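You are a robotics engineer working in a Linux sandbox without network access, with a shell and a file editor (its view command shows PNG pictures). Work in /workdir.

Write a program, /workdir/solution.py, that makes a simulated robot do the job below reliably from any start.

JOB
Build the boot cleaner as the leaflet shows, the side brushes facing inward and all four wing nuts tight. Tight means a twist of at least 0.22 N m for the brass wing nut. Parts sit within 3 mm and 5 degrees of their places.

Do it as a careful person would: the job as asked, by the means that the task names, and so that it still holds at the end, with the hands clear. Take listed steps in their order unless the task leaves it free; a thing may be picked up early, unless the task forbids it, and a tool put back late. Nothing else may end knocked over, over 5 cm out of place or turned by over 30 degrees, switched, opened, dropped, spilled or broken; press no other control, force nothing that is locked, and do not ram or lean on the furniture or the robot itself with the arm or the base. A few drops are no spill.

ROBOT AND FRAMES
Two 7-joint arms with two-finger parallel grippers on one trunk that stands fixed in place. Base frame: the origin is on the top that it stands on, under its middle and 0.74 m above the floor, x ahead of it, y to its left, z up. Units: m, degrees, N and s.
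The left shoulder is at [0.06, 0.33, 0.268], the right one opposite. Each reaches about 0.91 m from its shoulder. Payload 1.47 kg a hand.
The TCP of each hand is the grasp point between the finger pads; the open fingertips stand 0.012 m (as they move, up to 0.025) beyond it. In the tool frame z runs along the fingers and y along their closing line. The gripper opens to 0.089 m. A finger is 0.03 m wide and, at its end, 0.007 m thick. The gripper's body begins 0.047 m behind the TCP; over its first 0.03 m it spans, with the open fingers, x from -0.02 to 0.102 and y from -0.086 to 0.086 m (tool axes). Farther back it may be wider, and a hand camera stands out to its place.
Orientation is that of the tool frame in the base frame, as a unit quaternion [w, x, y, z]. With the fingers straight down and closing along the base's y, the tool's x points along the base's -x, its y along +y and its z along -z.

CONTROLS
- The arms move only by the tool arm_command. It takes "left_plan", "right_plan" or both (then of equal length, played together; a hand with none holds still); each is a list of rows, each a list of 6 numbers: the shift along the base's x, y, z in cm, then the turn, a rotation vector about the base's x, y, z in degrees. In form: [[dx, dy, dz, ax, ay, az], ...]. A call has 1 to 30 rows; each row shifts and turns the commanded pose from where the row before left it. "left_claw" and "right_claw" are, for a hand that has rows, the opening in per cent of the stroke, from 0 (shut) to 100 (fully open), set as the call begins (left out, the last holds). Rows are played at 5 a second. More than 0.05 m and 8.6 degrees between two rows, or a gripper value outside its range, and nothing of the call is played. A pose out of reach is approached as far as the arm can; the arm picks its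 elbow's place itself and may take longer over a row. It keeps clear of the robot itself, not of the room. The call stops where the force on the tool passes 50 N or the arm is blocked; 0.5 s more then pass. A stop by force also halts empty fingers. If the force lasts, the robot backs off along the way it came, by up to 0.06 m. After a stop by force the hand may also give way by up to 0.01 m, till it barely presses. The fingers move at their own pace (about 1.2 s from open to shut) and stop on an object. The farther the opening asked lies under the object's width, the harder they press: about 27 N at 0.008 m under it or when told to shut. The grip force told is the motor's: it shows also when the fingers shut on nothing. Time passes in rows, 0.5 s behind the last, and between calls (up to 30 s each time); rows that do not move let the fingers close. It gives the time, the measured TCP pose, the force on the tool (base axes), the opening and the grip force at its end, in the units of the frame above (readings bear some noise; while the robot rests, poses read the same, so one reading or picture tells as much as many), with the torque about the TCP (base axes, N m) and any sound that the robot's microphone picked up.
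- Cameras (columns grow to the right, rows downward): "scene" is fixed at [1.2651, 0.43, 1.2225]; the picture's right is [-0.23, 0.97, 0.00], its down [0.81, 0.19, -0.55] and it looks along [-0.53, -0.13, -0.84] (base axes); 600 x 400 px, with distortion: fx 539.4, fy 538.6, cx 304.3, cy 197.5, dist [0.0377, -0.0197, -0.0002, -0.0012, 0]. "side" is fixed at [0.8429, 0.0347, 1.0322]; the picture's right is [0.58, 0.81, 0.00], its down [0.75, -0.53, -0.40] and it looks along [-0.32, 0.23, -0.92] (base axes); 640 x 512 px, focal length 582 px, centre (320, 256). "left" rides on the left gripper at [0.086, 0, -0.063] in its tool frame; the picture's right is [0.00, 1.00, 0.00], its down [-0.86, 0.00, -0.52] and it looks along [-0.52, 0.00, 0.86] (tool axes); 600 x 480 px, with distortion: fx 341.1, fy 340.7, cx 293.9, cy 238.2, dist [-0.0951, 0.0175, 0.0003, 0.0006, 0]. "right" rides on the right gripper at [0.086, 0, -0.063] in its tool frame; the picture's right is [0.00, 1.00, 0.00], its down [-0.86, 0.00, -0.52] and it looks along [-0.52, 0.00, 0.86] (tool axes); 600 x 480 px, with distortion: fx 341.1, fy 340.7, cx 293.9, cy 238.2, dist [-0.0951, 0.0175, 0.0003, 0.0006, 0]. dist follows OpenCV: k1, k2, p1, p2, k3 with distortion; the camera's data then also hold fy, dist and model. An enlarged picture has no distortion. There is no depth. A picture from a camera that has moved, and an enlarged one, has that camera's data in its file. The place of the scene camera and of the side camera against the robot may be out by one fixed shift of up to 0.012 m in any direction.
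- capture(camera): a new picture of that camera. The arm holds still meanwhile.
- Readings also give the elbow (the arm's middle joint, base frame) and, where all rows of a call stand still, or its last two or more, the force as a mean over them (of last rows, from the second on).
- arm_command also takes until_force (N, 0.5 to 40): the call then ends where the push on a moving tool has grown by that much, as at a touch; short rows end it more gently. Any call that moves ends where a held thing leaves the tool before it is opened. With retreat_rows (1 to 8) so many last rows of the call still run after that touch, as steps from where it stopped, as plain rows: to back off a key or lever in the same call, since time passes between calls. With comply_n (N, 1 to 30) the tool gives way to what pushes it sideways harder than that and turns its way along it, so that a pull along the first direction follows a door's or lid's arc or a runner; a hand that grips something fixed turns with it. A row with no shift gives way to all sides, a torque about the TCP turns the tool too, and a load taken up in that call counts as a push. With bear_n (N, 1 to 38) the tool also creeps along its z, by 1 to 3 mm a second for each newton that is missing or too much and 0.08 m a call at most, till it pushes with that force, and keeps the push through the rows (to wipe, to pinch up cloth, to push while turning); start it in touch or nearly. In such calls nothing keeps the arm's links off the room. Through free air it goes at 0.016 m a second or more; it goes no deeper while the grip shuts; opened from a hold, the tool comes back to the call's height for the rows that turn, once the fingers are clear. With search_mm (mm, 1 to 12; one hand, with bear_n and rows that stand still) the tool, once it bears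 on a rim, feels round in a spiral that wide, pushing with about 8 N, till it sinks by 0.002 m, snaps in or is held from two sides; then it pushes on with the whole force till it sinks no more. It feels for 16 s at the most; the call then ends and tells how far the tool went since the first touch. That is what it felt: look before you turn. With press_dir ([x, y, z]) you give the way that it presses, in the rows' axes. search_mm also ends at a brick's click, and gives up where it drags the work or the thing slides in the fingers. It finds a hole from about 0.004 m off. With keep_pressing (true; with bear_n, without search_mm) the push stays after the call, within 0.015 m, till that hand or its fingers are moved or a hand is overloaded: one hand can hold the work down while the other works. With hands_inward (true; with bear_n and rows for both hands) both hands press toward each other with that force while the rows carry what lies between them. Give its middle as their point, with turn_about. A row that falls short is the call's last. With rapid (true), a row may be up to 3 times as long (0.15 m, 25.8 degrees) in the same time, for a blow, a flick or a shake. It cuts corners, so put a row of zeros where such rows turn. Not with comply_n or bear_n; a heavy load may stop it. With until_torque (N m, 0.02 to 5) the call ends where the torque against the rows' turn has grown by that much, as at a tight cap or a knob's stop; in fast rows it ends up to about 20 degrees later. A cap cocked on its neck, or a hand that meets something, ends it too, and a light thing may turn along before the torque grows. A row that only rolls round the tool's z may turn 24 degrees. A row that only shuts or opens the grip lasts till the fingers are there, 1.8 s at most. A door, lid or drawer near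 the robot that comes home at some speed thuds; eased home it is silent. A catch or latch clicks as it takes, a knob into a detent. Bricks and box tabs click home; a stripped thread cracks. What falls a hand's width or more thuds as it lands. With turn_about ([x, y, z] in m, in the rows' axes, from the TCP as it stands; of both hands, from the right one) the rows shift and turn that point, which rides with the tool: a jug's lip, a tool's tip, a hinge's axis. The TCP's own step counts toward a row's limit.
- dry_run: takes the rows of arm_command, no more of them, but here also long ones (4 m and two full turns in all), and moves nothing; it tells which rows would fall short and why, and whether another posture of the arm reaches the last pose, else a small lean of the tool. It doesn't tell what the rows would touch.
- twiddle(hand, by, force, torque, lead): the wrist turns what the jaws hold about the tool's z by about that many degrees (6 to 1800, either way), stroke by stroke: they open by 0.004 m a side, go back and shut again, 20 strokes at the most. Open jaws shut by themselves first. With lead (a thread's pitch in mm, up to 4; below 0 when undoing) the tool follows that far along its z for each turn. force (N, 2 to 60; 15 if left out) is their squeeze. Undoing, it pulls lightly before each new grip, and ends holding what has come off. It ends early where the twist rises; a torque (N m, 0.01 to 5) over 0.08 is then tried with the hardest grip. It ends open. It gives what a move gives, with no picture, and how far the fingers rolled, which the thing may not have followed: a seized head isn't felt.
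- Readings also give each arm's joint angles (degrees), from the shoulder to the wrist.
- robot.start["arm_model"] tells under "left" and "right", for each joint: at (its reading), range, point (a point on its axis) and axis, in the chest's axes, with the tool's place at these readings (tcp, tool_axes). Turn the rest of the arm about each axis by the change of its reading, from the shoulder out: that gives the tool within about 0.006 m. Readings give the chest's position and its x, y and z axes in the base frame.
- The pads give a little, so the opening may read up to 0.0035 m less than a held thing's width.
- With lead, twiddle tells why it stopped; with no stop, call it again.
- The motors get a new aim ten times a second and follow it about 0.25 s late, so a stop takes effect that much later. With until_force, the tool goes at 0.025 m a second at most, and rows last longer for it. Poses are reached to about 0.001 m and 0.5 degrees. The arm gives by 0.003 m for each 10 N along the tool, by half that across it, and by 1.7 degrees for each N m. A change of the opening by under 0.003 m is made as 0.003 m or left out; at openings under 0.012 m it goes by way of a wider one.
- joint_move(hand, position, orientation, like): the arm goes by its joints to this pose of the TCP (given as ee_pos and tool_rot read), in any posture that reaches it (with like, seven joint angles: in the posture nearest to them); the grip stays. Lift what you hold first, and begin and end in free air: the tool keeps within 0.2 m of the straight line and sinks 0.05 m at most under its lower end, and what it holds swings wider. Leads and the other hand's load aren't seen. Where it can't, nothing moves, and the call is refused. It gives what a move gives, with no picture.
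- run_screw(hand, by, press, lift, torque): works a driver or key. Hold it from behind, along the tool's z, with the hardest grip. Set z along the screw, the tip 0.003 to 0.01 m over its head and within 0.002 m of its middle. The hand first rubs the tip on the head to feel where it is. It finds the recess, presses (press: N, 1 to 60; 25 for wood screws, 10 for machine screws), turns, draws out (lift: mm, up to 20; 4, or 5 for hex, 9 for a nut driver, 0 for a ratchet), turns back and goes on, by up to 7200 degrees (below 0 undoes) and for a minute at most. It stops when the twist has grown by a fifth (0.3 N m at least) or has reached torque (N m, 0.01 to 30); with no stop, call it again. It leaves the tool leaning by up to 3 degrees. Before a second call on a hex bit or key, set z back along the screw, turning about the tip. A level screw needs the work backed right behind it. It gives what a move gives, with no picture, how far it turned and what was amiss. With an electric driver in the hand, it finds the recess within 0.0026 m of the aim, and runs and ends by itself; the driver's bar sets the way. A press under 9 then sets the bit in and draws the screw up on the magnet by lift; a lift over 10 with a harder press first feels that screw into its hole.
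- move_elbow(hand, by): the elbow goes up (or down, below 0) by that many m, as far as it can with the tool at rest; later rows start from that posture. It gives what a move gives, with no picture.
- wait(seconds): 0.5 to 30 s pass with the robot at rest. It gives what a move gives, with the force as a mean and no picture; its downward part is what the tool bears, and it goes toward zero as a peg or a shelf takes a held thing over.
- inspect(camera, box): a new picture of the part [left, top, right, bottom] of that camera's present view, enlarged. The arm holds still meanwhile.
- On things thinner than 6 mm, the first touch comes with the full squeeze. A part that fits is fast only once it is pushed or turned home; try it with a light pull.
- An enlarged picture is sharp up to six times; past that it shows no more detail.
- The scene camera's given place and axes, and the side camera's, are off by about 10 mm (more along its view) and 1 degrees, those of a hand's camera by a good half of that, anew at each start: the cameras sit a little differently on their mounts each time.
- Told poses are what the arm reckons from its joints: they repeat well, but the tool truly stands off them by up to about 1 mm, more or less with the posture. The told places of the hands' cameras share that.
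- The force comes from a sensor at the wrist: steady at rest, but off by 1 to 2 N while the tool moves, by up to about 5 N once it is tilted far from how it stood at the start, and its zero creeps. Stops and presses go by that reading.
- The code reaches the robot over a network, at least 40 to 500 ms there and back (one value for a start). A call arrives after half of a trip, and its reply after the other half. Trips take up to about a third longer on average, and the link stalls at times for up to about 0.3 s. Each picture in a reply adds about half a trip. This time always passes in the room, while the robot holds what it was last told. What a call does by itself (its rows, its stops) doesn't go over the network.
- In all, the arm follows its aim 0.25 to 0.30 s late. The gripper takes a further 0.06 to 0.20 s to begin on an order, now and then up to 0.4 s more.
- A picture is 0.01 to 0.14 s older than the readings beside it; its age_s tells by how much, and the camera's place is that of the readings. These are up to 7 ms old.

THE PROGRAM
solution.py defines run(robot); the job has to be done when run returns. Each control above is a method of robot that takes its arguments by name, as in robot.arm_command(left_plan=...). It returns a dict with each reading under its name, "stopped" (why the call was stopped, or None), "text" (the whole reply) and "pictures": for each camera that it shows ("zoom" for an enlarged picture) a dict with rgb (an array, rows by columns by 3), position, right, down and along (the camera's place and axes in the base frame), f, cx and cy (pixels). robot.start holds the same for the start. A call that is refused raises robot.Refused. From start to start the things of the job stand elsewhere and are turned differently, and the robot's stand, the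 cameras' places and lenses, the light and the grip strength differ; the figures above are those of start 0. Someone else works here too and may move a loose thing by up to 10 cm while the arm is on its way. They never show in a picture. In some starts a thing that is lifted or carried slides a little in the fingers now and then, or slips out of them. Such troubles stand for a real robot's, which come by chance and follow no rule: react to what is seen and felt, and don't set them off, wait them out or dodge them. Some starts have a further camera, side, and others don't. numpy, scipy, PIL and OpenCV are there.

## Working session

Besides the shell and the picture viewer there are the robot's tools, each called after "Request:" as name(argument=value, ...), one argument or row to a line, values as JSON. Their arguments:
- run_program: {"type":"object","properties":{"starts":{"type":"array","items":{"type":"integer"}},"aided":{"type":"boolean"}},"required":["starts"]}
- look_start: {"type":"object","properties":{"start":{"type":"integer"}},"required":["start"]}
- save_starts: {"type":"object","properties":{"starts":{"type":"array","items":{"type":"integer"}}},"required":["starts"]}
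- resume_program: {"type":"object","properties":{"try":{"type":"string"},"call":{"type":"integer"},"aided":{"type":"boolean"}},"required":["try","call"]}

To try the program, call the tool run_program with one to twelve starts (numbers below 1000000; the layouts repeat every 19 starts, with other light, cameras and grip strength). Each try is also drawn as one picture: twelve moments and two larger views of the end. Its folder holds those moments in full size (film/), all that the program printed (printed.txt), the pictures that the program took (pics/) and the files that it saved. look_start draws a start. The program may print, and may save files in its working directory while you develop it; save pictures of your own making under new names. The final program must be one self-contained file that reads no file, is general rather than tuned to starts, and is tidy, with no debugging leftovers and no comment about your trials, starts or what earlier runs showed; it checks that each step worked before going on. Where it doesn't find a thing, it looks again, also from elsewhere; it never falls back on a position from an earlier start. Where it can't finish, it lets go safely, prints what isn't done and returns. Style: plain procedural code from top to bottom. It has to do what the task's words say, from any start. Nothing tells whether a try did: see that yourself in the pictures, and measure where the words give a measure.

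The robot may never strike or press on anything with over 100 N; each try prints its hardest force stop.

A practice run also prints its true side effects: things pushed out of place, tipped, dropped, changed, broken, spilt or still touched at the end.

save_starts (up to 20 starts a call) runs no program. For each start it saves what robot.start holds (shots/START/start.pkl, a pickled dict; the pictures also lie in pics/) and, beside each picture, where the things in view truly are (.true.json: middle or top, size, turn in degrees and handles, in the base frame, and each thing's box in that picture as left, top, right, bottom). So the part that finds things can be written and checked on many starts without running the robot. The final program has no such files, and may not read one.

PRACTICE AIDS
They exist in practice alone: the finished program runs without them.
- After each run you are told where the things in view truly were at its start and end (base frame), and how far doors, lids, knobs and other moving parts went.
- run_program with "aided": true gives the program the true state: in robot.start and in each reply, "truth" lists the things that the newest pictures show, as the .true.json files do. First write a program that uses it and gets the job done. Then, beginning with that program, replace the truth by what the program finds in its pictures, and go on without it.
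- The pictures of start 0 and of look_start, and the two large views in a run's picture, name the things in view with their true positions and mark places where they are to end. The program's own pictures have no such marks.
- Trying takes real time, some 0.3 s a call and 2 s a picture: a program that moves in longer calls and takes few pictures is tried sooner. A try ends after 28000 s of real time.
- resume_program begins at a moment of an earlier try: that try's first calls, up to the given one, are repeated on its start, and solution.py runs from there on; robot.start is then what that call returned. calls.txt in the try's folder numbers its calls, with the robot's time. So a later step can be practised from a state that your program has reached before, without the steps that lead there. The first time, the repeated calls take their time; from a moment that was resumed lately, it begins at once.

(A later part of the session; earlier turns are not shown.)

```bash
cd /workdir && cat src/e_see.py src/f_find.py
```

```text
# ---------------------------------------------------------------- fitting shapes to edges in pictures

def unhidden(points, eye, blockers):
    """Which points the eye sees past convex blockers, each given as (pose, planes)."""
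    seen = np.ones(len(points), bool)
    for pose, planes in blockers:
        back = inverse(pose)
        at_eye = planes[:, :3] @ apply(back, eye) + planes[:, 3] + 0.0003
        at_point = apply(back, points) @ planes[:, :3].T + planes[:, 3] + 0.0003
        crossing = at_eye / np.where(at_eye == at_point, 1e-12, at_eye - at_point)
        enters = np.where(at_point < at_eye, crossing, 0).max(1)
        leaves = np.where(at_point >= at_eye, crossing, 1).min(1)
        seen &= np.maximum(enters, 0) >= np.minimum(leaves, 1)
    return seen


def box_planes(box):
    return np.c_[np.vstack([np.eye(3), -np.eye(3)]), np.r_[-box[:3] - box[3:], box[:3] - box[3:]]]


def blockers_of(things):
    return [(pose, piece["planes"]) for kind, pose in things for piece in KINDS[kind]["solids"]]


def fingers_in(picture):
    return [(picture["tool"], box_planes(box)) for box in hand_boxes(picture["opening"])[:8]]


def outlining(edges, eye):
    """Which edge points lie on a crease that faces the eye, or on the outline."""
    sight = eye - edges[:, :3]
    one, other = (sight * edges[:, 6:9]).sum(1) > 0, (sight * edges[:, 9:12]).sum(1) > 0
    return np.where(edges[:, 12] > 0, one | other, one ^ other)


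def visible_edges(picture, kind, pose, others=()):
    """The hard edges of a part that the picture shows, in the part's frame."""
    edges, eye = KINDS[kind]["edges"], picture["pose"][:3, 3]
    edges = edges[outlining(edges, apply(inverse(pose), eye))]
    edges = edges[in_view(picture, project(picture, apply(pose, edges[:, :3])))]
    return edges[unhidden(apply(pose, edges[:, :3]), eye, blockers_of([(kind, pose), *others]) + fingers_in(picture))]


def edge_pixels(picture, edges, pose):
    """Pixels of edge points, their normals in the picture, and the pixels per mm there."""
    points = apply(pose, edges[:, :3])
    pixels = project(picture, points)
    along = project(picture, apply(pose, edges[:, :3] + 1e-4 * edges[:, 3:6])) - pixels
    normals = along[:, ::-1] * [1, -1] / (np.linalg.norm(along, axis=1)[:, None] + 1e-9)
    return pixels, normals, picture["lens"][0, 0] / 1000 / np.linalg.norm(points - picture["pose"][:3, 3], axis=1)


def strongest_steps(image, pixels, normals, reach, rising=False):
    """Along each normal, the offset of the strongest step in the image, and its strength."""
    offsets = np.arange(-reach - 1.5, reach + 1.6, 0.5)
    line = pixels[:, None] + normals[:, None] * offsets[:, None]
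    across = (normals[:, ::-1] * [1, -1])[:, None]
    profile = sum(sample(image, line + k * across) for k in (-1.5, 0, 1.5)) / 3
    steps = profile[:, 4:] - profile[:, :-4]
    steps = steps if rising else np.linalg.norm(steps, axis=2)
    offsets = offsets[2:-2]
    peak = (steps * np.exp(-0.5 * (offsets / reach) ** 2))[:, 1:-1].argmax(1) + 1
    before, top, after = (steps[np.arange(len(pixels)), peak + k] for k in (-1, 0, 1))
    shift = 0.25 * (before - after) / np.minimum(before - 2 * top + after, -1e-6)
    return offsets[peak] + np.clip(shift, -0.5, 0.5), top * (top >= np.maximum(before, after))


def fit_edges(pictures, kind, pose, axes, give, reaches, others=(), mount_give=np.zeros(6)):
    """Moves a part till its edges lie on those in the pictures.

    give tells how freely it may shift (mm) and turn (degrees) along the given axes, mount_give how
    freely the camera's mount may. Returns the pose and the share of its edges that were found.
    """
    pivot = frame(apply(pose, KINDS[kind]["solids"][0]["box"][:3]), axes[:3, :3])
    give, first_mount = np.r_[give, mount_give], S["mount"]
    free, change, share = np.flatnonzero(give), np.zeros(12), 0.0

    def placed(values):
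        return nudged(pivot, values[:6]) @ inverse(pivot) @ pose

    def misfit(values):
        return np.concatenate([
            ((project(p, apply(placed(values), points), nudged(p["told"], first_mount + values[6:])) - found)
             * normals).sum(1) / scale for p, points, found, normals, scale, _ in matches])

    for reach in reaches:
        matches, now = [], placed(change)
        for picture in pictures:
            picture["pose"] = nudged(picture["told"], first_mount + change[6:])
            edges = visible_edges(picture, kind, now, others)
            outline = kind == "plate" and reach > 3
            if outline:
                edges = edges[edges[:, 2] < 0.001]
            if len(edges) < 8:
                continue
            pixels, normals, scale = edge_pixels(picture, edges, now)
            normals *= np.sign(((pixels - project(picture, now[:3, 3])) * normals).sum(1) + 1e-9)[:, None]
            offsets, strength = strongest_steps(picture["warmth" if outline else "tones"], pixels, normals,
                                                max(1.5, reach * np.median(scale)), outline)
            matches.append((picture, edges[:, :3], pixels + normals * offsets[:, None], normals, scale, strength))
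        if not matches:
            return pose, 0.0
        clear = np.clip(np.concatenate([match[5] for match in matches]) / 0.08 - 0.3, 0, 1)
        for _ in range(3):
            errors = misfit(change)
            slopes = np.column_stack([(misfit(change + 0.02 * np.eye(12)[k]) - errors) / 0.02 for k in free])
            weights = clear / (1 + (errors / max(0.2, reach / 3)) ** 2) * 150 * len(matches) / len(errors)
            change[free] -= np.linalg.solve(slopes.T * weights @ slopes + np.diag(give[free] ** -2.0),
                                            slopes.T * weights @ errors + change[free] / give[free] ** 2)
        share = np.mean(clear * (np.abs(misfit(change)) < np.maximum(0.5, 0.7 / np.concatenate([m[4] for m in matches]))))
    S["mount"] = first_mount + change[6:]
    for picture in pictures:
        picture["pose"] = nudged(picture["told"], S["mount"])
    return placed(change), share


# ---------------------------------------------------------------- judging poses by colours and lines

WEIGHTS = np.float32([0.6, 1, 1, 1, 1, 1])  # how much each of the COLOURS counts
LINE_WIDTH = 0.004  # a matching line counts like a matching strip of colour this wide


def above(values, level, softness):
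    return np.clip((values - level) / (2 * softness) + 0.5, 0, 1)


def blurred(image, width):
    return cv2.GaussianBlur(image, (0, 0), width)


def morphed(image, how, size):
    return cv2.morphologyEx(image, how, np.ones((int(size) | 1,) * 2))


def fill(image, pixels, value):
    cv2.fillConvexPoly(image, cv2.convexHull((pixels * 16).astype(np.int32)), value, shift=4)


def paint(picture, image, corners, value):
    """Paints the pixels that a convex piece covers."""
    if apply(inverse(picture["pose"]), corners)[:, 2].max() > 0.01:
        fill(image, project(picture, corners), value)


def wood_tone(picture):
    """The tone of the board beside the plate: all colours are judged against it."""
    spots = [[u, v, -0.008] for u in np.arange(-0.3, 0.3, 0.005) for v in np.arange(-0.19, -0.09, 0.005)]
    tones = sample(picture["tones"], project(picture, apply(S["plate"], spots)))
    usual = np.median(tones, 0)
    tones = tones[np.abs(tones - usual).max(1) < 0.35]
    unclipped = tones[tones[:, 0] <= max(np.log(263), np.percentile(tones[:, 0], 3))]
    return usual[1] + np.median(unclipped - unclipped[:, 1:2], 0)


def colour_evidence(tones, mm):
    """For each pixel and colour, from 1 (surely that) to -1 (surely not); glare leaves it open."""
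    light, blue = tones[..., 1], tones[..., 2]
    red, yellow = blurred(tones[..., 0] - light, 0.8), blurred(light - blue, 0.8)
    gold, glint = yellow - 1.2 * red, morphed(blue, cv2.MORPH_TOPHAT, 30 * mm)
    rough = blurred(morphed(light, cv2.MORPH_CLOSE, 11) - morphed(light, cv2.MORPH_OPEN, 11), 2)
    bristly = above(rough, 0.12, 0.05) * above(-morphed(blurred(light, 1), cv2.MORPH_OPEN, 5), 0.7, 0.15)
    brown = bristly * (1 + above(red, 0.05, 0.03)) / 2
    black = bristly * (1 + above(-red, -0.05, 0.03) * above(-yellow, 0.03, 0.04)) / 2
    brass = above(gold, 0.16, 0.06) * above(red, -0.15, 0.05) * above(yellow, 0.12, 0.05)
    shine = above(morphed(light, cv2.MORPH_TOPHAT, 9 * mm), 0.25, 0.1) * morphed(brass, cv2.MORPH_CLOSE, 8 * mm)
    glare = above(blue, 0.15, 0.08) * above(morphed(light, cv2.MORPH_TOPHAT, 18 * mm), 0.25, 0.08)
    glare *= morphed(morphed(brass, cv2.MORPH_OPEN, 2 * mm), cv2.MORPH_DILATE, 26 * mm)
    brass = np.max([brass, shine, 0.9 * glare], 0)
    steel = above(-yellow, 0.08, 0.04) * above(light, -0.5, 0.15) * above(glint, 0.2, 0.1)
    steel *= np.maximum(above(-gold, -0.02, 0.03), above(light, 0.05, 0.1))
    pale = above(blue, -0.05, 0.1) * above(-yellow, 0.05, 0.05)
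    wood = above(yellow, -0.12, 0.06) * above(red, -0.12, 0.05) * (1 - bristly) * (1 - brass)
    wood = np.maximum(wood * (0.75 + 0.25 * above(yellow, 0.06, 0.07)), 0.6 * pale * above(light, 0.1, 0.1))
    green = np.maximum(above(yellow - red, 0.22, 0.07) * above(-red, 0.17, 0.05), 0.4 * pale)
    return 2 * np.dstack([wood, brown, black, green, brass, steel]) - 1


def line_evidence(tones):
    """For each pixel, how clearly a line passes and which way, as a vector at twice its angle."""
    dx, dy = (cv2.Sobel(tones, -1, *order, scale=1 / 8) for order in ((1, 0), (0, 1)))
    power = blurred((dx * dx + dy * dy).sum(2), 3) + 0.018 ** 2
    lines = blurred(np.dstack([(dy * dy - dx * dx).sum(2), -2 * (dx * dy).sum(2)]), 0.8) / power[..., None]
    lines /= np.maximum(np.linalg.norm(lines, axis=2, keepdims=True), 1.5)
    return 0.6 * lines + 0.8 * blurred(lines, 4)


def add_evidence(picture, distance=None):
    """Adds the evidence for colours and lines, for things at about that distance."""
    mm = picture["lens"][0, 0] / (distance or max(picture["pose"][2, 3] - 0.04, 0.1)) / 1000
    clear = np.pad(np.ones(np.array(picture["warmth"].shape) - 4, np.float32), 2)
    for box in hand_boxes(picture["opening"])[:8]:
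        paint(picture, clear, apply(picture["tool"], box[:3] + box[3:] * CUBE), 0)
    picture["clear"] = morphed(clear, cv2.MORPH_ERODE, 3)
    picture["colours"] = colour_evidence(picture["tones"] - S["wood"], mm) * picture["clear"][..., None]
    picture["lines"] = line_evidence(picture["tones"]) * picture["clear"][..., None]
    picture["board"] = ground_at(on_plane(picture, np.indices(clear.shape)[::-1].transpose(1, 2, 0), BOARD_Z)) == BOARD_Z
    return picture


def without(picture, things):
    """A copy of the picture in which what the board and these things explain is no evidence for anything else."""
    pieces = [(apply(pose, piece["corners"]), COLOURS.index(piece["colour"]))
              for kind, pose in things for piece in KINDS[kind]["solids"][kind == "plate":]]
    expected = np.where(picture["board"], 8, 9).astype(np.uint8)
    for corners, number in sorted(pieces, key=lambda piece: piece[0][:, 2].max()):
        paint(picture, expected, corners, number)
    explained = (expected == 8) * np.clip(picture["colours"][..., 0], 0, 0.5)
    for number in range(len(COLOURS)):
        own = morphed(np.uint8(expected == number), cv2.MORPH_DILATE, 5)
        explained = np.maximum(explained, own * picture["colours"][..., number])
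    seams = blurred(np.float32(morphed(expected, cv2.MORPH_GRADIENT, 5) > 0), 1)
    return dict(picture, colours=np.maximum(picture["colours"] - explained[..., None], -1),
                lines=picture["lines"] * (1 - 0.8 * seams[..., None]))


@functools.lru_cache(None)
def aspects(kind):
    """A part's thinned edges and, for each direction in SPHERE, how much of each skin point and edge point shows."""
    model, blockers, shown, drawn = KINDS[kind], blockers_of([(kind, np.eye(4))]), [], []
    skin, edges = model["skin"], model["edges"][::1 + (len(model["edges"]) > 300)]
    lengths = np.where(edges[:, 12] > 0, 0.0022, 0.003) * len(model["edges"]) / len(edges)
    for direction in SPHERE:
        eye = model["middle"] + 0.2 * direction
        shown.append(model["area"] * np.maximum(skin[:, 3:6] @ direction, 0) * unhidden(skin[:, :3], eye, blockers))
        drawn.append(LINE_WIDTH * lengths * np.linalg.norm(np.cross(edges[:, 3:6], direction), axis=1)
                     * outlining(edges, eye) * unhidden(edges[:, :3], eye, blockers))
    return edges, np.float32(shown), np.float32(drawn)


def matches(picture, kind, poses):
    """For each pose, in pixels: the evidence for its colours and for its lines, and how much of each is in view."""
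    model, (edges, shown, drawn) = KINDS[kind], aspects(kind)
    skin, local = model["skin"], inverse(picture["pose"]) @ poses
    sight = -np.einsum("nji,nj->ni", local[:, :3, :3], local[:, :3, 3]) - model["middle"]
    aspect = (sight @ SPHERE.T).argmax(1)
    scale = (picture["lens"][0, 0] / np.maximum(local[:, 2, :3] @ model["middle"] + local[:, 2, 3], 0.04)) ** 2
    points = np.insert(np.vstack([skin[:, :3], edges[:, :3], edges[:, :3] + 0.001 * edges[:, 3:6]]), 3, 1, axis=1)
    rays = np.float32(picture["lens"] @ local[:, :3]) @ np.float32(points.T)
    pixels = (rays[:, :2] / np.maximum(rays[:, 2:], 0.005)).transpose(0, 2, 1)
    spots, starts, ends = np.split(pixels, [len(skin), len(skin) + len(edges)], axis=1)
    areas = shown[aspect] * WEIGHTS[skin[:, 6].astype(int)]
    if kind == "sleeve":
        areas *= above(poses[:, 2, :3] @ skin[:, 3:6].T, 0.6, 0.2)
    colours = 0
    for number in np.unique(skin[:, 6]).astype(int):
        own = skin[:, 6] == number
        colours += (sample(picture["colours"][..., number], spots[:, own]) * areas[:, own]).sum(1)
    dx, dy = (ends - starts).transpose(2, 0, 1)
    found = sample(picture["lines"], starts)
    found = (found[..., 0] * (dx * dx - dy * dy) + 2 * found[..., 1] * dx * dy) / (dx * dx + dy * dy + 1e-9)
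    return scale * np.array([colours, (found * drawn[aspect]).sum(1), (sample(picture["clear"], spots) * areas).sum(1),
                             (sample(picture["clear"], starts) * drawn[aspect]).sum(1)])


def merit(pictures, kind, poses, place):
    """How much of the pictures each pose explains, in square millimetres at the distance of a place."""
    return sum(np.array([1, 2, 0, -0.5]) @ matches(picture, kind, poses) / len(pictures)
               * (1000 * apply(inverse(picture["pose"]), place)[2] / picture["lens"][0, 0]) ** 2 for picture in pictures)


def clarities(picture, kind, poses):
    """For each pose, from -1 to 1: how surely the picture shows the part's colours, and how surely its lines."""
    sums = np.hstack([matches(picture, kind, poses[n:n + 3000]) for n in range(0, len(poses), 3000)])
    return sums[:2] / (sums[2:] + 30)


def clarity(picture, kind, pose):
    return clarities(picture, kind, pose[None])[:, 0]


def middle_of(kind, pose):
    return apply(pose, KINDS[kind]["middle"])


def climb(pictures, kind, pose, spread, axes=np.eye(4), rounds=10, crowd=120):
    """Searches round a pose, by about spread (mm, degrees) along the given axes, for the one of most merit."""
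    pivot, free = frame(middle_of(kind, pose), axes[:3, :3]), np.flatnonzero(spread)
    chance, mean, scatter = np.random.default_rng(0), np.zeros(len(free)), np.eye(len(free))
    floor = ground_at(apply(pose, KINDS[kind]["corners"])).min() - 0.002
    for _ in range(rounds):
        tries = np.vstack([mean, chance.multivariate_normal(mean, scatter, crowd)])
        changes, moves = np.zeros((len(tries), 6)), np.tile(np.eye(4), (len(tries), 1, 1))
        changes[:, free] = tries * np.array(spread)[free]
        moves[:, :3, :3] = Rotation.from_rotvec(changes[:, 3:], degrees=True).as_matrix()
        moves[:, :3, 3] = changes[:, :3] / 1000
        poses = pivot @ moves @ inverse(pivot) @ pose
        sunk = floor - (poses[:, 2, :3] @ KINDS[kind]["corners"].T).min(1) - poses[:, 2, 3]
        merits = merit(pictures, kind, poses, pivot[:3, 3]) - 1e5 * np.maximum(sunk, 0)
        elite = tries[np.argsort(-merits)[:crowd // 8]]
        scatter = 0.25 * scatter + 0.75 * (elite - mean).T @ (elite - mean) / len(elite)
        mean = elite.mean(0)
    return poses[merits.argmax()]


# ---------------------------------------------------------------- finding the parts

def ground_at(points):
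    """Height of the bench, the board or the plate under points."""
    u, v, _ = np.moveaxis(apply(inverse(S["plate"]), points), -1, 0)
    board = BOARD_Z * ((BOARD[0] < u) & (u < BOARD[1]) & (BOARD[2] < v) & (v < BOARD[3]))
    return np.where((np.abs(u) < PLATE_HALF[0]) & (np.abs(v) < PLATE_HALF[1]), PLATE_Z, board)


def on_bench(points):
    u, v, _ = apply(inverse(S["plate"]), points).T
    return (np.abs(u) < 0.55) & (-0.27 < v) & (v < np.where(np.abs(u) < 0.27, 0.14, 0.25))


def laid(kind, turn, place, ground):
    """The pose of a part so turned, with its middle over a place and its lowest point on the ground."""
    pose = frame((0, 0, 0), turn)
    return frame([*(place - middle_of(kind, pose))[:2], ground - apply(pose, KINDS[kind]["corners"])[:, 2].min()], turn)


def known(but=None):
    """Kind and pose of everything whose place is known."""
    return [("plate", S["plate"])] + [(part["kind"], part["pose"]) for part in S["fitted"] + S["loose"] if part is not but]


def resting_poses(picture, kind, rests, pixels):
    """For each way of resting, poses at all yaws that put the part at these pixels."""
    groups = []
    for rest in rests:
        standing = kind == "sleeve" and not any(rest)
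        shapes = np.array([laid(kind, spin(UP * yaw) @ spin(rest), np.zeros(3), 0) for yaw in range(0, 1 if standing else 360, 12)])
        height = middle_of(kind, shapes[0])[2] * (2 if standing else 1)
        ground = ground_at(on_plane(picture, pixels, height + BOARD_Z))[:, None]
        poses = np.repeat(shapes[None], len(pixels), 0)
        poses[..., :3, 3] += (on_plane(picture, pixels, height + ground) - UP * height)[:, None]
        groups.append(poses.reshape(-1, 4, 4))
    return groups


def propped(picture, kind, pose):
    """The pose moved along the line of sight till the part rests on what is known to lie under it."""
    sight = picture["pose"][:3, 3] - middle_of(kind, pose)
    return frame(sight / sight[2] * -clearance(apply(pose, KINDS[kind]["skin"][:, :3]), S["props"])) @ pose


def score(pictures, kind, poses):
    return sum(np.array([1, 2]) @ clarities(picture, kind, np.array(poses)) for picture in pictures) / len(pictures)


def best_resting(pictures, kind, poses):
    """Some resting poses fitted to the pictures, the best first; upright ones have the benefit of the doubt."""
    size, place = 40 * np.ptp(KINDS[kind]["corners"], axis=0).max(), middle_of(kind, poses[0])
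    poses = [climb(pictures, kind, pose, [size, size, 0, 0, 0, 6], rounds=7, crowd=64) for pose in poses]
    poses += [climb(pictures, kind, other, [2, 2, 0, 0, 0, 2], rounds=4, crowd=64)
              for pose in poses for other in [propped(pictures[0], kind, pose)] if 0.003 < abs(other - pose)[2, 3] < 0.06]
    favour = [1 + (0.1 if size > 5 else 0.02) * (lean_of(pose) < 45) for pose in poses]
    return [poses[number] for number in np.argsort(-merit(pictures, kind, np.array(poses), place) * favour)]


def best_tipped(pictures, kind, poses):
    """The best fit near any of these poses, at any height and lean."""
    poses = [climb(pictures, kind, raised(pose, 0.003), [3, 3, 6, 10, 10, 5], rounds=14) for pose in poses]
    return poses[merit(pictures, kind, np.array(poses), middle_of(kind, poses[0])).argmax()]


def convincing(kind, colours, lines):
    return colours > (0.3 if kind == "wing nut" else 0.15) and lines > (0.12 if kind == "wing nut" else 0.31)


def count_near(places, place):
    return sum(np.linalg.norm(other - place) < 0.02 for other in places)


def parts_in(picture, kind, everywhere):
    """Poses of the parts of a kind in the picture that aren't known yet: where their colour shows, or everywhere."""
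    picture, found = without(picture, known()), []
    mm = picture["lens"][0, 0] / picture["pose"][2, 3] / 1000
    step = round(mm * (3 if kind in SMALL else 6))
    marks = morphed(picture["colours"][..., COLOURS.index(KINDS[kind]["mark"])], cv2.MORPH_CLOSE, 16 * mm)
    marks = blurred(marks, step / 2)[::step, ::step]
    pixels = np.argwhere(marks > (0.1 if not everywhere else -0.5 if kind in SMALL else -2))[:, ::-1] * step
    pixels = pixels[on_bench(on_plane(picture, pixels, 0.02))]
    pixels = pixels[::len(pixels) // (2000 if everywhere else 400) + 1]
    if not len(pixels):
        return []
    groups = resting_poses(picture, kind, KINDS[kind]["rests"][:1 if kind == "sleeve" and not everywhere else None], pixels)
    hopes = [score([picture], kind, poses) for poses in groups]
    spots = [project(picture, poses[:, :3, :3] @ KINDS[kind]["middle"] + poses[:, :3, 3]) for poses in groups]
    for _ in range(8):
        first = np.argmax([hope.max() for hope in hopes])
        if hopes[first].max() < 0.3:
            break
        near = [np.linalg.norm(others - spots[first][hopes[first].argmax()], axis=1) < 20 * mm for others in spots]
        fits = best_resting([picture], kind, [poses[close][hope[close].argmax()]
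                                              for poses, hope, close in zip(groups, hopes, near) if close.any()])
        if everywhere:
            fits.insert(1, best_tipped([picture], kind, fits[:2]))
        pose = fits[int(everywhere and np.diff(score([picture], kind, fits[:2]))[0] > 0.2)]
        whole = in_view(picture, project(picture, apply(pose, KINDS[kind]["skin"][:, :3]))).mean() > 0.85
        colours, lines = clarity(picture, kind, pose)
        S.get("dbg0", []).append((kind, everywhere, pose, colours, lines, whole))
        if convincing(kind, colours, lines):
            if whole and count_near(S["doubts"], middle_of(kind, pose)) < 2:
                found.append({"kind": kind, "pose": pose, "clarity": colours + lines})
            picture = without(picture, [(kind, pose)])
        for poses, hope, close in zip(groups, hopes, near):
            hope[close] = -1
            again = np.argsort(-hope)[:min(1500, (hope > 0).sum())]
            hope[:] = -1
            if len(again):
                hope[again] = score([picture], kind, poses[again])
    return found


def in_sight(picture, part):
    """Whether nothing keeps the picture from showing a part where it is thought to be."""
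    points = apply(part["pose"], KINDS[part["kind"]]["edges"][::4, :3])
    blockers = blockers_of(known(part)) + fingers_in(picture)
    return (in_view(picture, project(picture, points), 8).all()
            and unhidden(points + UP * 0.002, picture["pose"][:3, 3], blockers).mean() > 0.7)


def loose(kind):
    return [part for part in S["loose"] if part["kind"] == kind]


def missing(kind):
    return len(loose(kind)) < len(open_seats(kind))


def forget(part):
    S["loose"] = [other for other in S["loose"] if other is not part]
    map_heights()


def take_stock(picture, wanted=None):
    """Brings the lists of parts up to date: what lies under the camera is found afresh, a wanted kind in any pose."""
    S["loose"] = [part for part in S["loose"] if not in_sight(picture, part) or (
        np.linalg.norm((part["pose"] - picture["pose"])[:2, 3]) > 0.1 and clarity(picture, part["kind"], part["pose"]).min() > 0.1)]
    if wanted and missing(wanted):
        for seat in open_seats(wanted):
            check_seat(picture, wanted, seat)
    for kind in ("side brush", "sole brush", "top rail", "wing nut", "sleeve"):
        map_heights()
        S["loose"] += parts_in(picture, kind, False) if open_seats(kind) else []
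    map_heights()
    if wanted and missing(wanted):
        S["loose"] += sorted(parts_in(picture, wanted, True), key=lambda part: part["clarity"])[-1:]
        map_heights()


def located(pictures, part):
    """A part's exact pose from several close views, or None if they don't all show it."""
    kind, middle = part["kind"], middle_of(part["kind"], part["pose"])
    map_heights(part)
    pictures, seeds = [without(picture, known(part)) for picture in pictures], []
    grounds = {float(ground_at(middle)), round(apply(part["pose"], KINDS[kind]["corners"])[:, 2].min(), 3)}
    for rest, ground in itertools.product(KINDS[kind]["rests"], grounds):
        poses = np.array([laid(kind, spin(UP * yaw) @ spin(rest), middle, ground) for yaw in range(0, 360, 6)])
        seeds.append(poses[merit(pictures, kind, poses, middle).argmax()])
    fits = best_resting(pictures, kind, seeds)
    fits = [fits[0], best_tipped(pictures, kind, fits[:2] + [part["pose"]])]
    if kind != "wing nut":
        fits = [fit_edges(pictures, kind, pose, np.eye(4), give, [2.5, 1.5, 1, 0.7], known(part))[0]
                for pose, give in zip(fits, ([3, 3, 0.5, 0, 0, 3], [3, 3, 3, 4, 4, 3]))]
    pose = fits[int(np.diff(score(pictures, kind, fits))[0] > 0.15)]
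    S["dbg"] = (fits, score(pictures, kind, fits), [clarity(picture, kind, pose) for picture in pictures])
    map_heights()
    return pose if all(convincing(kind, *clarity(picture, kind, pose) + 0.08) for picture in pictures) else None


def in_hand(picture, held):
    """The pose of a held part in the tool's frame: as it was, unless the picture shows it slid down or tipped."""
    kind, hand = held["kind"], picture["tool"]
    pictures, pose = [without(picture, [])], hand @ held["pose"]
    pads = hand @ frame(UP * (tip_length(held["width"]) - 0.008))
    tipped = [nudged(pads, [0, 0, 0, 0, pitch, 0]) @ inverse(pads) @ pose for pitch in range(-40, 41, 2)]
    slides = np.array([raised(other, -drop) for other in tipped for drop in np.arange(0, 0.036, 0.001)])
    unlikely = np.add.outer(np.abs(np.arange(-40, 41, 2)) / 100, np.arange(36) / 200).ravel()
    slid = slides[(score(pictures, kind, slides) - unlikely).argmax()]
    fits = [climb(pictures, kind, start, [0.4, 0.4, 0.4, 0, 0.4, 0], hand, rounds=4) for start in (pose, slid)]
    S["dbg"] = (fits[1], score(pictures, kind, fits))
    if np.diff(score(pictures, kind, fits))[0] < 0.25:
        return held["pose"]
    slid = inverse(hand) @ fits[1]
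    return frame(Y * (held["pose"] - slid)[1, 3]) @ slid


def check_seat(picture, kind, seat):
    """Counts a seat as filled if the picture shows a part in it, and all the way down."""
    pictures, nut = [without(picture, known())], kind == "wing nut"
    poses = np.array([seat_pose(seat) @ flat((0, 0, 0), yaw) for yaw in range(0, 180 if nut else 1, 10)])
    pose = poses[score(pictures, kind, poses).argmax()]
    seen = climb(pictures, kind, pose, [0.3, 0.3, 0.3, 0, 0, 3 * nut], rounds=4)
    stuck = [nudged(pose, [0, 0, lift, 0, tip * min(lift, 8), 0])
             for lift in np.arange(6, 1000 * HANDLING[kind]["lead"] + 1, 1.5) for tip in (0, -0.8, 0.8)]
    scores = score(pictures, kind, [seen, *stuck])
    S["dbg2"] = (clarity(pictures[0], kind, seen), scores[0] - scores[1:].max())
    if scores[0] > max(0.7, scores[1:].max()) and clarity(pictures[0], kind, seen)[1] > 0.3:
        S["fitted"].append({"kind": kind, "seat": seat, "pose": flat(pose[:3, 3], heading(seen[:3, 0])) if nut else pose})
        map_heights()
```

```bash
cd /workdir && cat src/g_plan.py
```

```text
# ---------------------------------------------------------------- where the arm can go

def arm_at(angles):
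    """Points and directions of the joint axes, and the tool's pose, at these joint angles."""
    arm, pose, points, axes = S["arm"], S["chest"], [], []
    for point, axis, turn in zip(arm["point"], arm["axis"], angles - arm["at"]):
        points.append(apply(pose, point))
        axes.append(pose[:3, :3] @ axis)
        rotation = spin(axis * turn)
        pose = pose @ frame(point - rotation @ point, rotation)
    return np.array(points), np.array(axes), pose @ frame(arm["tcp"], arm["tool_axes"].T)


def reachable(pose):
    """Whether the arm gets there with its elbow up, away from its limits and with its wrist clear."""
    wrist, moving = wrap(swing_and_yaw(pose)[1] - azimuth(pose)), [0, 1, 3, 4, 5, 6]
    angles = np.array([-azimuth(pose), 10, 0, 95, 0, 75, wrist])
    for _ in range(16):
        points, axes, now = arm_at(angles)
        error = np.r_[pose[:3, 3] - now[:3, 3], 0.3 * np.radians(spin_of(pose @ inverse(now)))]
        if np.linalg.norm(error) < 0.001:
            links = np.vstack([np.linspace(points[3], points[4], 9), points[6], apply(pose, -0.245 * UP)])
            skin = (links[:, None] + 0.05 * BALL).reshape(-1, 3)
            return (np.all(np.abs([angles[4], angles[6], wrist]) < [140, 160, 160]) and 42 < angles[3] < 170
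                    and 18 < angles[5] < 165 and clearance(skin, S["wide heights"]) > 0)
        slopes = np.c_[np.cross(axes, now[:3, 3] - points), 0.3 * axes][moving]
        step = np.degrees(np.linalg.solve(slopes @ slopes.T + 1e-4 * np.eye(6), slopes @ error))
        angles[moving] += step * min(1, 25 / np.abs(step).max())
    return False


def cells(points):
    """Columns and rows in the height maps, which lie along the plate's axes with a cell to the millimetre."""
    return apply(inverse(S["plate"]), points)[..., :2] * 1000 + 700


def read_map(chart, points):
    columns, rows = np.clip(cells(points).round().astype(int), 0, 1399).T
    return chart[rows, columns]


def clearance(points, heights):
    return (points[:, 2] - read_map(heights, points)).min()


def map_heights(but=None):
    """Charts how high things stand, and how much free board there is round each place."""
    heights = np.zeros((1400, 1400), np.float32)
    pieces = [apply(S["plate"], piece["corners"]) for piece in FURNITURE]
    pieces += [RING * radius + [x, y, 0.2] for x, y, radius in ((0, 0, 0.045), (*S["shoulder"][:2], 0.075))]
    for kind, pose in known(but):
        pieces += [apply(pose, piece["corners"]) for piece in KINDS[kind]["solids"]]
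    for corners in sorted(pieces, key=lambda corners: corners[:, 2].max()):
        fill(heights, cells(corners), float(corners[:, 2].max()))
    S["props"] = morphed(heights, cv2.MORPH_ERODE, 7)
    leaflet = np.s_[830:1100, 450:970]
    heights[leaflet] = np.maximum(heights[leaflet], np.minimum(np.arange(270)[:, None] * 0.002, 0.29))
    S["heights"], S["wide heights"] = morphed(heights, cv2.MORPH_DILATE, 3), morphed(heights, cv2.MORPH_DILATE, 17)
    S["room"] = cv2.distanceTransform((np.abs(heights - BOARD_Z) < 0.002).astype(np.uint8), cv2.DIST_L2, 3) / 1000


@functools.lru_cache(None)
def hand_cloud(millimetres):
    """Points that fill the hand at an opening."""
    return np.vstack([box[:3] + list(itertools.product(*[np.linspace(-half, half, int(half / 0.004) + 2) for half in box[3:]]))
                      for box in hand_boxes(millimetres / 1000)])


def hand_gap(pose, width):
    return clearance(apply(pose, hand_cloud(round(1000 * width))), S["heights"])


def reach_of(pose):
    return np.hypot(*(pose[:2, 3] - S["shoulder"][:2]))


def bulk(held, width):
    """Points of the hand and of what it holds."""
    pieces = [apply(held["pose"], piece["edges"][::2, :3]) for piece in KINDS[held["kind"]]["solids"]] if held else []
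    return np.vstack([hand_cloud(round(1000 * width)), *pieces])


def aloft(pose, held=None):
    """The pose lifted till the hand and what it holds pass over the studs; drawn in a little if far out."""
    inward = toward(azimuth(pose)) * np.clip(reach_of(pose) - 0.68, 0, 0.03)
    return frame(UP * (0.158 - apply(pose, bulk(held, 0.05))[:, 2].min()) - inward) @ pose


def workable(pose, held=None):
    return reachable(pose) and reachable(aloft(pose, held))


# ---------------------------------------------------------------- choosing grips and places

def tilt_of(pose):
    return 180 - lean_of(pose)


def open_seats(kind):
    taken = [part["seat"] for part in S["fitted"] if part["kind"] == kind]
    return [seat for seat in STEPS[kind] if seat not in taken]


def seat_pose(seat):
    return S["plate"] @ flat(np.array(seat[:3]) / 1000, seat[3])


def seat_for(held):
    """The seat and the tool pose that put a held part in its place, or None if this grip won't do."""
    kind = held["kind"]
    if not held["proper"]:
        return None
    for seat in sorted(open_seats(kind), key=lambda seat: (abs(seat[0]), np.linalg.norm((seat_pose(seat) - held["tool"])[:3, 3]))):
        plans = []
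        for turn in HANDLING[kind]["turns"]:
            goal = seat_pose(seat) @ flat((0, 0, 0), turn) @ inverse(held["pose"])
            if kind == "wing nut":
                if tilt_of(goal) > 10 or np.linalg.norm(held["pose"][:3, 3] - UP * 0.033) > 0.009:
                    return None
                goal = frame((0, 0, 0), fingers_down(azimuth(goal) + 90))
                goal[:3, 3] = seat_pose(seat)[:3, 3] - apply(goal, held["pose"][:3, 3])
                return {"cost": 0, "seat": seat, "tool": goal, "drop": 0}
            if tilt_of(goal) > 62:
                return None
            drop = max(0, 0.001 - hand_gap(goal, held["width"] + 0.007))
            cost = 300 * drop + abs(wrap(swing_and_yaw(goal)[1] - azimuth(goal))) / 100
            plans.append({"cost": cost, "seat": seat, "tool": raised(goal, drop), "drop": drop})
        for plan in sorted(plans, key=lambda plan: plan["cost"]):
            if plan["drop"] <= HANDLING[kind]["drop"] and workable(plan["tool"], held):
                return plan
    return None


def spare_at(hand):
    """How far the fingers open to let go: only a little where one of them lies under the part."""
    return 0.014 if abs(hand[2, 1]) < 0.45 else 0.006


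def rightings(held):
    """The turns in which a held part, let go on the board, comes to stand or at least nearer to it; the best first."""
    kind, lay, turns = held["kind"], lean_of(held["tool"] @ held["pose"]), []
    if kind in SMALL and not held["proper"]:
        return []
    for lean, side in itertools.product(HANDLING[kind]["leans"], (1, -1)):
        turn = spin(side * lean * (held["pose"][1, :3] if kind in SMALL else X))
        hand = laid(kind, turn, np.zeros(3), 0) @ inverse(held["pose"])
        if ((lean == 0 or lean < lay - 20) and tilt_of(hand) < (50 if lean < 12 else 70)
                and apply(hand, hand_cloud(round(1000 * (held["width"] + spare_at(hand)))))[:, 2].min() > -0.002 * (kind not in SMALL)):
            turns.append(turn)
    return turns


def free_place(held, turn, drop):
    """A tool pose that sets a held part, so turned, on a free and handy part of the board."""
    kind = held["kind"]
    spots = apply(S["plate"], [[u, v, 0] for u in np.arange(-0.36, 0.37, 0.02) for v in np.arange(-0.16, 0.09, 0.02)])
    reach = np.hypot(*(spots - S["shoulder"])[:, :2].T)
    merits = (np.minimum(read_map(S["room"], spots), 0.055) - 0.3 * np.maximum(np.abs(reach - 0.53) - 0.1, 0)
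              - 0.02 * np.linalg.norm(spots - tool()[:3, 3], axis=1))
    outline = np.vstack([piece["edges"][::3, :3] for piece in KINDS[kind]["solids"]])
    lying_nut = kind == "wing nut" and lean_of(turn) > 45
    for margin, spot in itertools.product((0.024, 0.014), spots[np.argsort(-merits)[:80]]):
        parts = [laid(kind, spin(UP * yaw) @ turn, spot, BOARD_Z) for yaw in range(0, 360, 15)]
        facing = [heading(part[:3, 2]) if lying_nut else swing_and_yaw(part @ inverse(held["pose"]))[1] for part in parts]
        for number in np.argsort(np.abs(wrap(np.array(facing) - azimuth(parts[0])))):
            if read_map(S["room"], apply(parts[number], outline)).min() > margin:
                goal = parts[number] @ inverse(held["pose"])
                lift = max(0, -hand_gap(goal, held["width"] + spare_at(goal)))
                if lift <= drop and workable(raised(goal, lift), held):
                    return raised(goal, lift)
    return None


def grip_choices(kind, pose):
    """Ways of holding the hand to a part, the plainest first: cost, yaw, pitch, roll, shift."""
    if kind == "sleeve" and lean_of(pose) < 45:
        yaws = [(heading(S["plate"][:3, 0]) + turn, 0) for turn in range(0, 360, 15)]
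    else:
        along = heading(pose[:3, 1]) + 90 if kind == "wing nut" else heading(pose[:3, 2 * (kind == "sleeve")])
        yaws = [(along + turn, 90 - abs(turn % 180 - 90)) for turn in range(0, 360, 15 if kind in SMALL else 180)]
    rolls = (0,) if kind in SMALL else (0, 8, -8, 14, -14, 17, -17, 23, -23)
    choices = itertools.product(yaws, (0, 15, -15, 30, -30, 45, -45), rolls, HANDLING[kind]["shifts"])
    return sorted((abs(pitch) / 4 + abs(roll) + abs(shift) / 3 + min(askew, 105 - askew) / 3 * (askew > 0)
                   + (wrap(yaw - azimuth(pose)) / 80) ** 2, yaw, pitch, roll, shift / 1000)
                  for (yaw, askew), pitch, roll, shift in choices)


def grip_on(kind, pose, yaw, pitch, roll, shift):
    """The grip with the hand so turned and as deep as there is room for; None if it would not hold."""
    handling, middle = HANDLING[kind], middle_of(kind, pose)
    turn = spin(toward(yaw) * roll) @ fingers_down(yaw, pitch)
    flip = 180 * (kind in REVERSIBLE and pose[:3, 2] @ turn[:, 2] > 0)
    pose = pose @ frame(KINDS[kind]["middle"], spin(Y * flip)) @ frame(-KINDS[kind]["middle"])
    points = apply(pose, np.vstack([piece["edges"][:, :3] for piece in KINDS[kind]["solids"]]))
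    across, closing = points @ turn[:, 1], np.abs(turn[:, 1] @ pose[:3, :3])
    width = np.ptp(across)
    if width > 0.07:
        return None
    proper = closing[2] < 0.1 if kind == "sleeve" else closing[1] > (0.97 if kind == "wing nut" else 0.995)
    usual = proper and lean_of(pose) < 45
    spot = apply(pose, np.array(handling["point"]) / 1000) if usual or proper and kind in SMALL else middle
    tips = apply(frame((0, 0, 0), turn), [[x, y, 0] for x in (-0.015, 0.015) for y in (-width / 2, width / 2)])
    depth = (handling["depth"] / 1000 if usual else 0.014) + tips[:, 2].min()
    hand = frame(spot + toward(yaw) * shift + turn[:, 2] * (depth / -turn[2, 2] - tip_length(width)), turn)
    hand[:3, 3] += turn[:, 1] * ((across.min() + across.max()) / 2 - hand[:3, 3] @ turn[:, 1])
    options = []
    for extra, spare in ((0, 0.014), (3, 0.008), (30, 0.004)):
        lift = max(0, 0.002 - hand_gap(hand, width + spare) + tip_length(width) - tip_length(width + spare))
        options.append((extra + 1500 * lift, lift, spare))
    cost, lift, spare = min(options)
    hand = raised(hand, lift)
    local = apply(inverse(hand), points)
    padded = local[(np.abs(local[:, 0]) < 0.0125) & (local[:, 2] < tip_length(width) - 0.002), 1]
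    if len(padded) < 4 or np.ptp(padded) < 0.6 * width:
        return None
    bare = max(0, max(padded.min() - local[:, 1].min(), local[:, 1].max() - padded.max()) - 0.001 - abs(roll) / 4000)
    hand = hand @ frame(Y * (padded.min() + padded.max()) / 2 * (bare == 0))
    return {"kind": kind, "cost": cost + 12000 * bare, "tool": hand, "pose": inverse(hand) @ pose, "width": np.ptp(padded),
            "opening": width + spare, "proper": proper and bare < 0.001}


def squared(held):
    """The pose of a part in the hand once the pads have turned it flat against them and centred it."""
    pose, kind = held["pose"], held["kind"]
    middle, turn = middle_of(kind, pose), np.zeros(3)
    if kind == "sleeve":
        turn = np.cross(Y, pose[:3, 2]) * pose[1, 2] * held["proper"]
    elif held["proper"] or kind != "wing nut":
        number = 1 if held["proper"] else 1 + np.argmax(
            np.abs(pose[1, 1:3]) - 30 * np.abs(np.ptp(KINDS[kind]["corners"], axis=0)[1:] - held["width"]))
        turn = np.cross(pose[:3, number], Y) * np.sign(pose[1, number])
        turn *= np.arcsin(min(np.linalg.norm(turn), 1)) / (np.linalg.norm(turn) + 1e-9)
    return frame(middle * [1, 0, 1], spin(np.degrees(turn))) @ frame(-middle) @ pose


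def choose_grip(kind, pose):
    """The best grip: one that leads straight to the seat, else one that rights the part, else one that fetches it."""
    map_heights()
    best, least, lying = None, 500, lean_of(pose) > 45
    floor = 60 * (lying and kind != "sleeve")
    for cost, *choice in grip_choices(kind, pose):
        if cost + floor >= least:
            break
        held = grip_on(kind, pose, *choice)
        if not held:
            continue
        cost += held["cost"] + 40 * sum(np.linalg.norm((other - held["tool"]) * [1, 1, 1, 25]) < 0.25 for other in S["misses"])
        if cost + (floor if held["proper"] else 60) >= least or not workable(held["tool"]):
            continue
        plan, turns = seat_for(held), rightings(dict(held, pose=squared(held))) if lying else []
        cost += plan["cost"] if plan else 60 + lean_of(turns[0]) / 3 if turns else 200
        if cost < least:
            best, least = held, cost
    return best


def view_of(point, aside=0):
    """A pose from which the camera looks down on a point, or on it from one side."""
    for turn, back, tilt in itertools.product((aside, -aside), (0.06, 0.03, 0.09, 0, 0.12, -0.03, 0.16), (20, 10, 30, 0, 40)):
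        yaw = azimuth(frame(point)) + turn
        pose = frame([*(point - (back - 0.07 * bool(aside)) * toward(yaw))[:2], 0.19], fingers_down(yaw, tilt - 20 * bool(aside)))
        if reachable(pose):
            return pose
    return None
```

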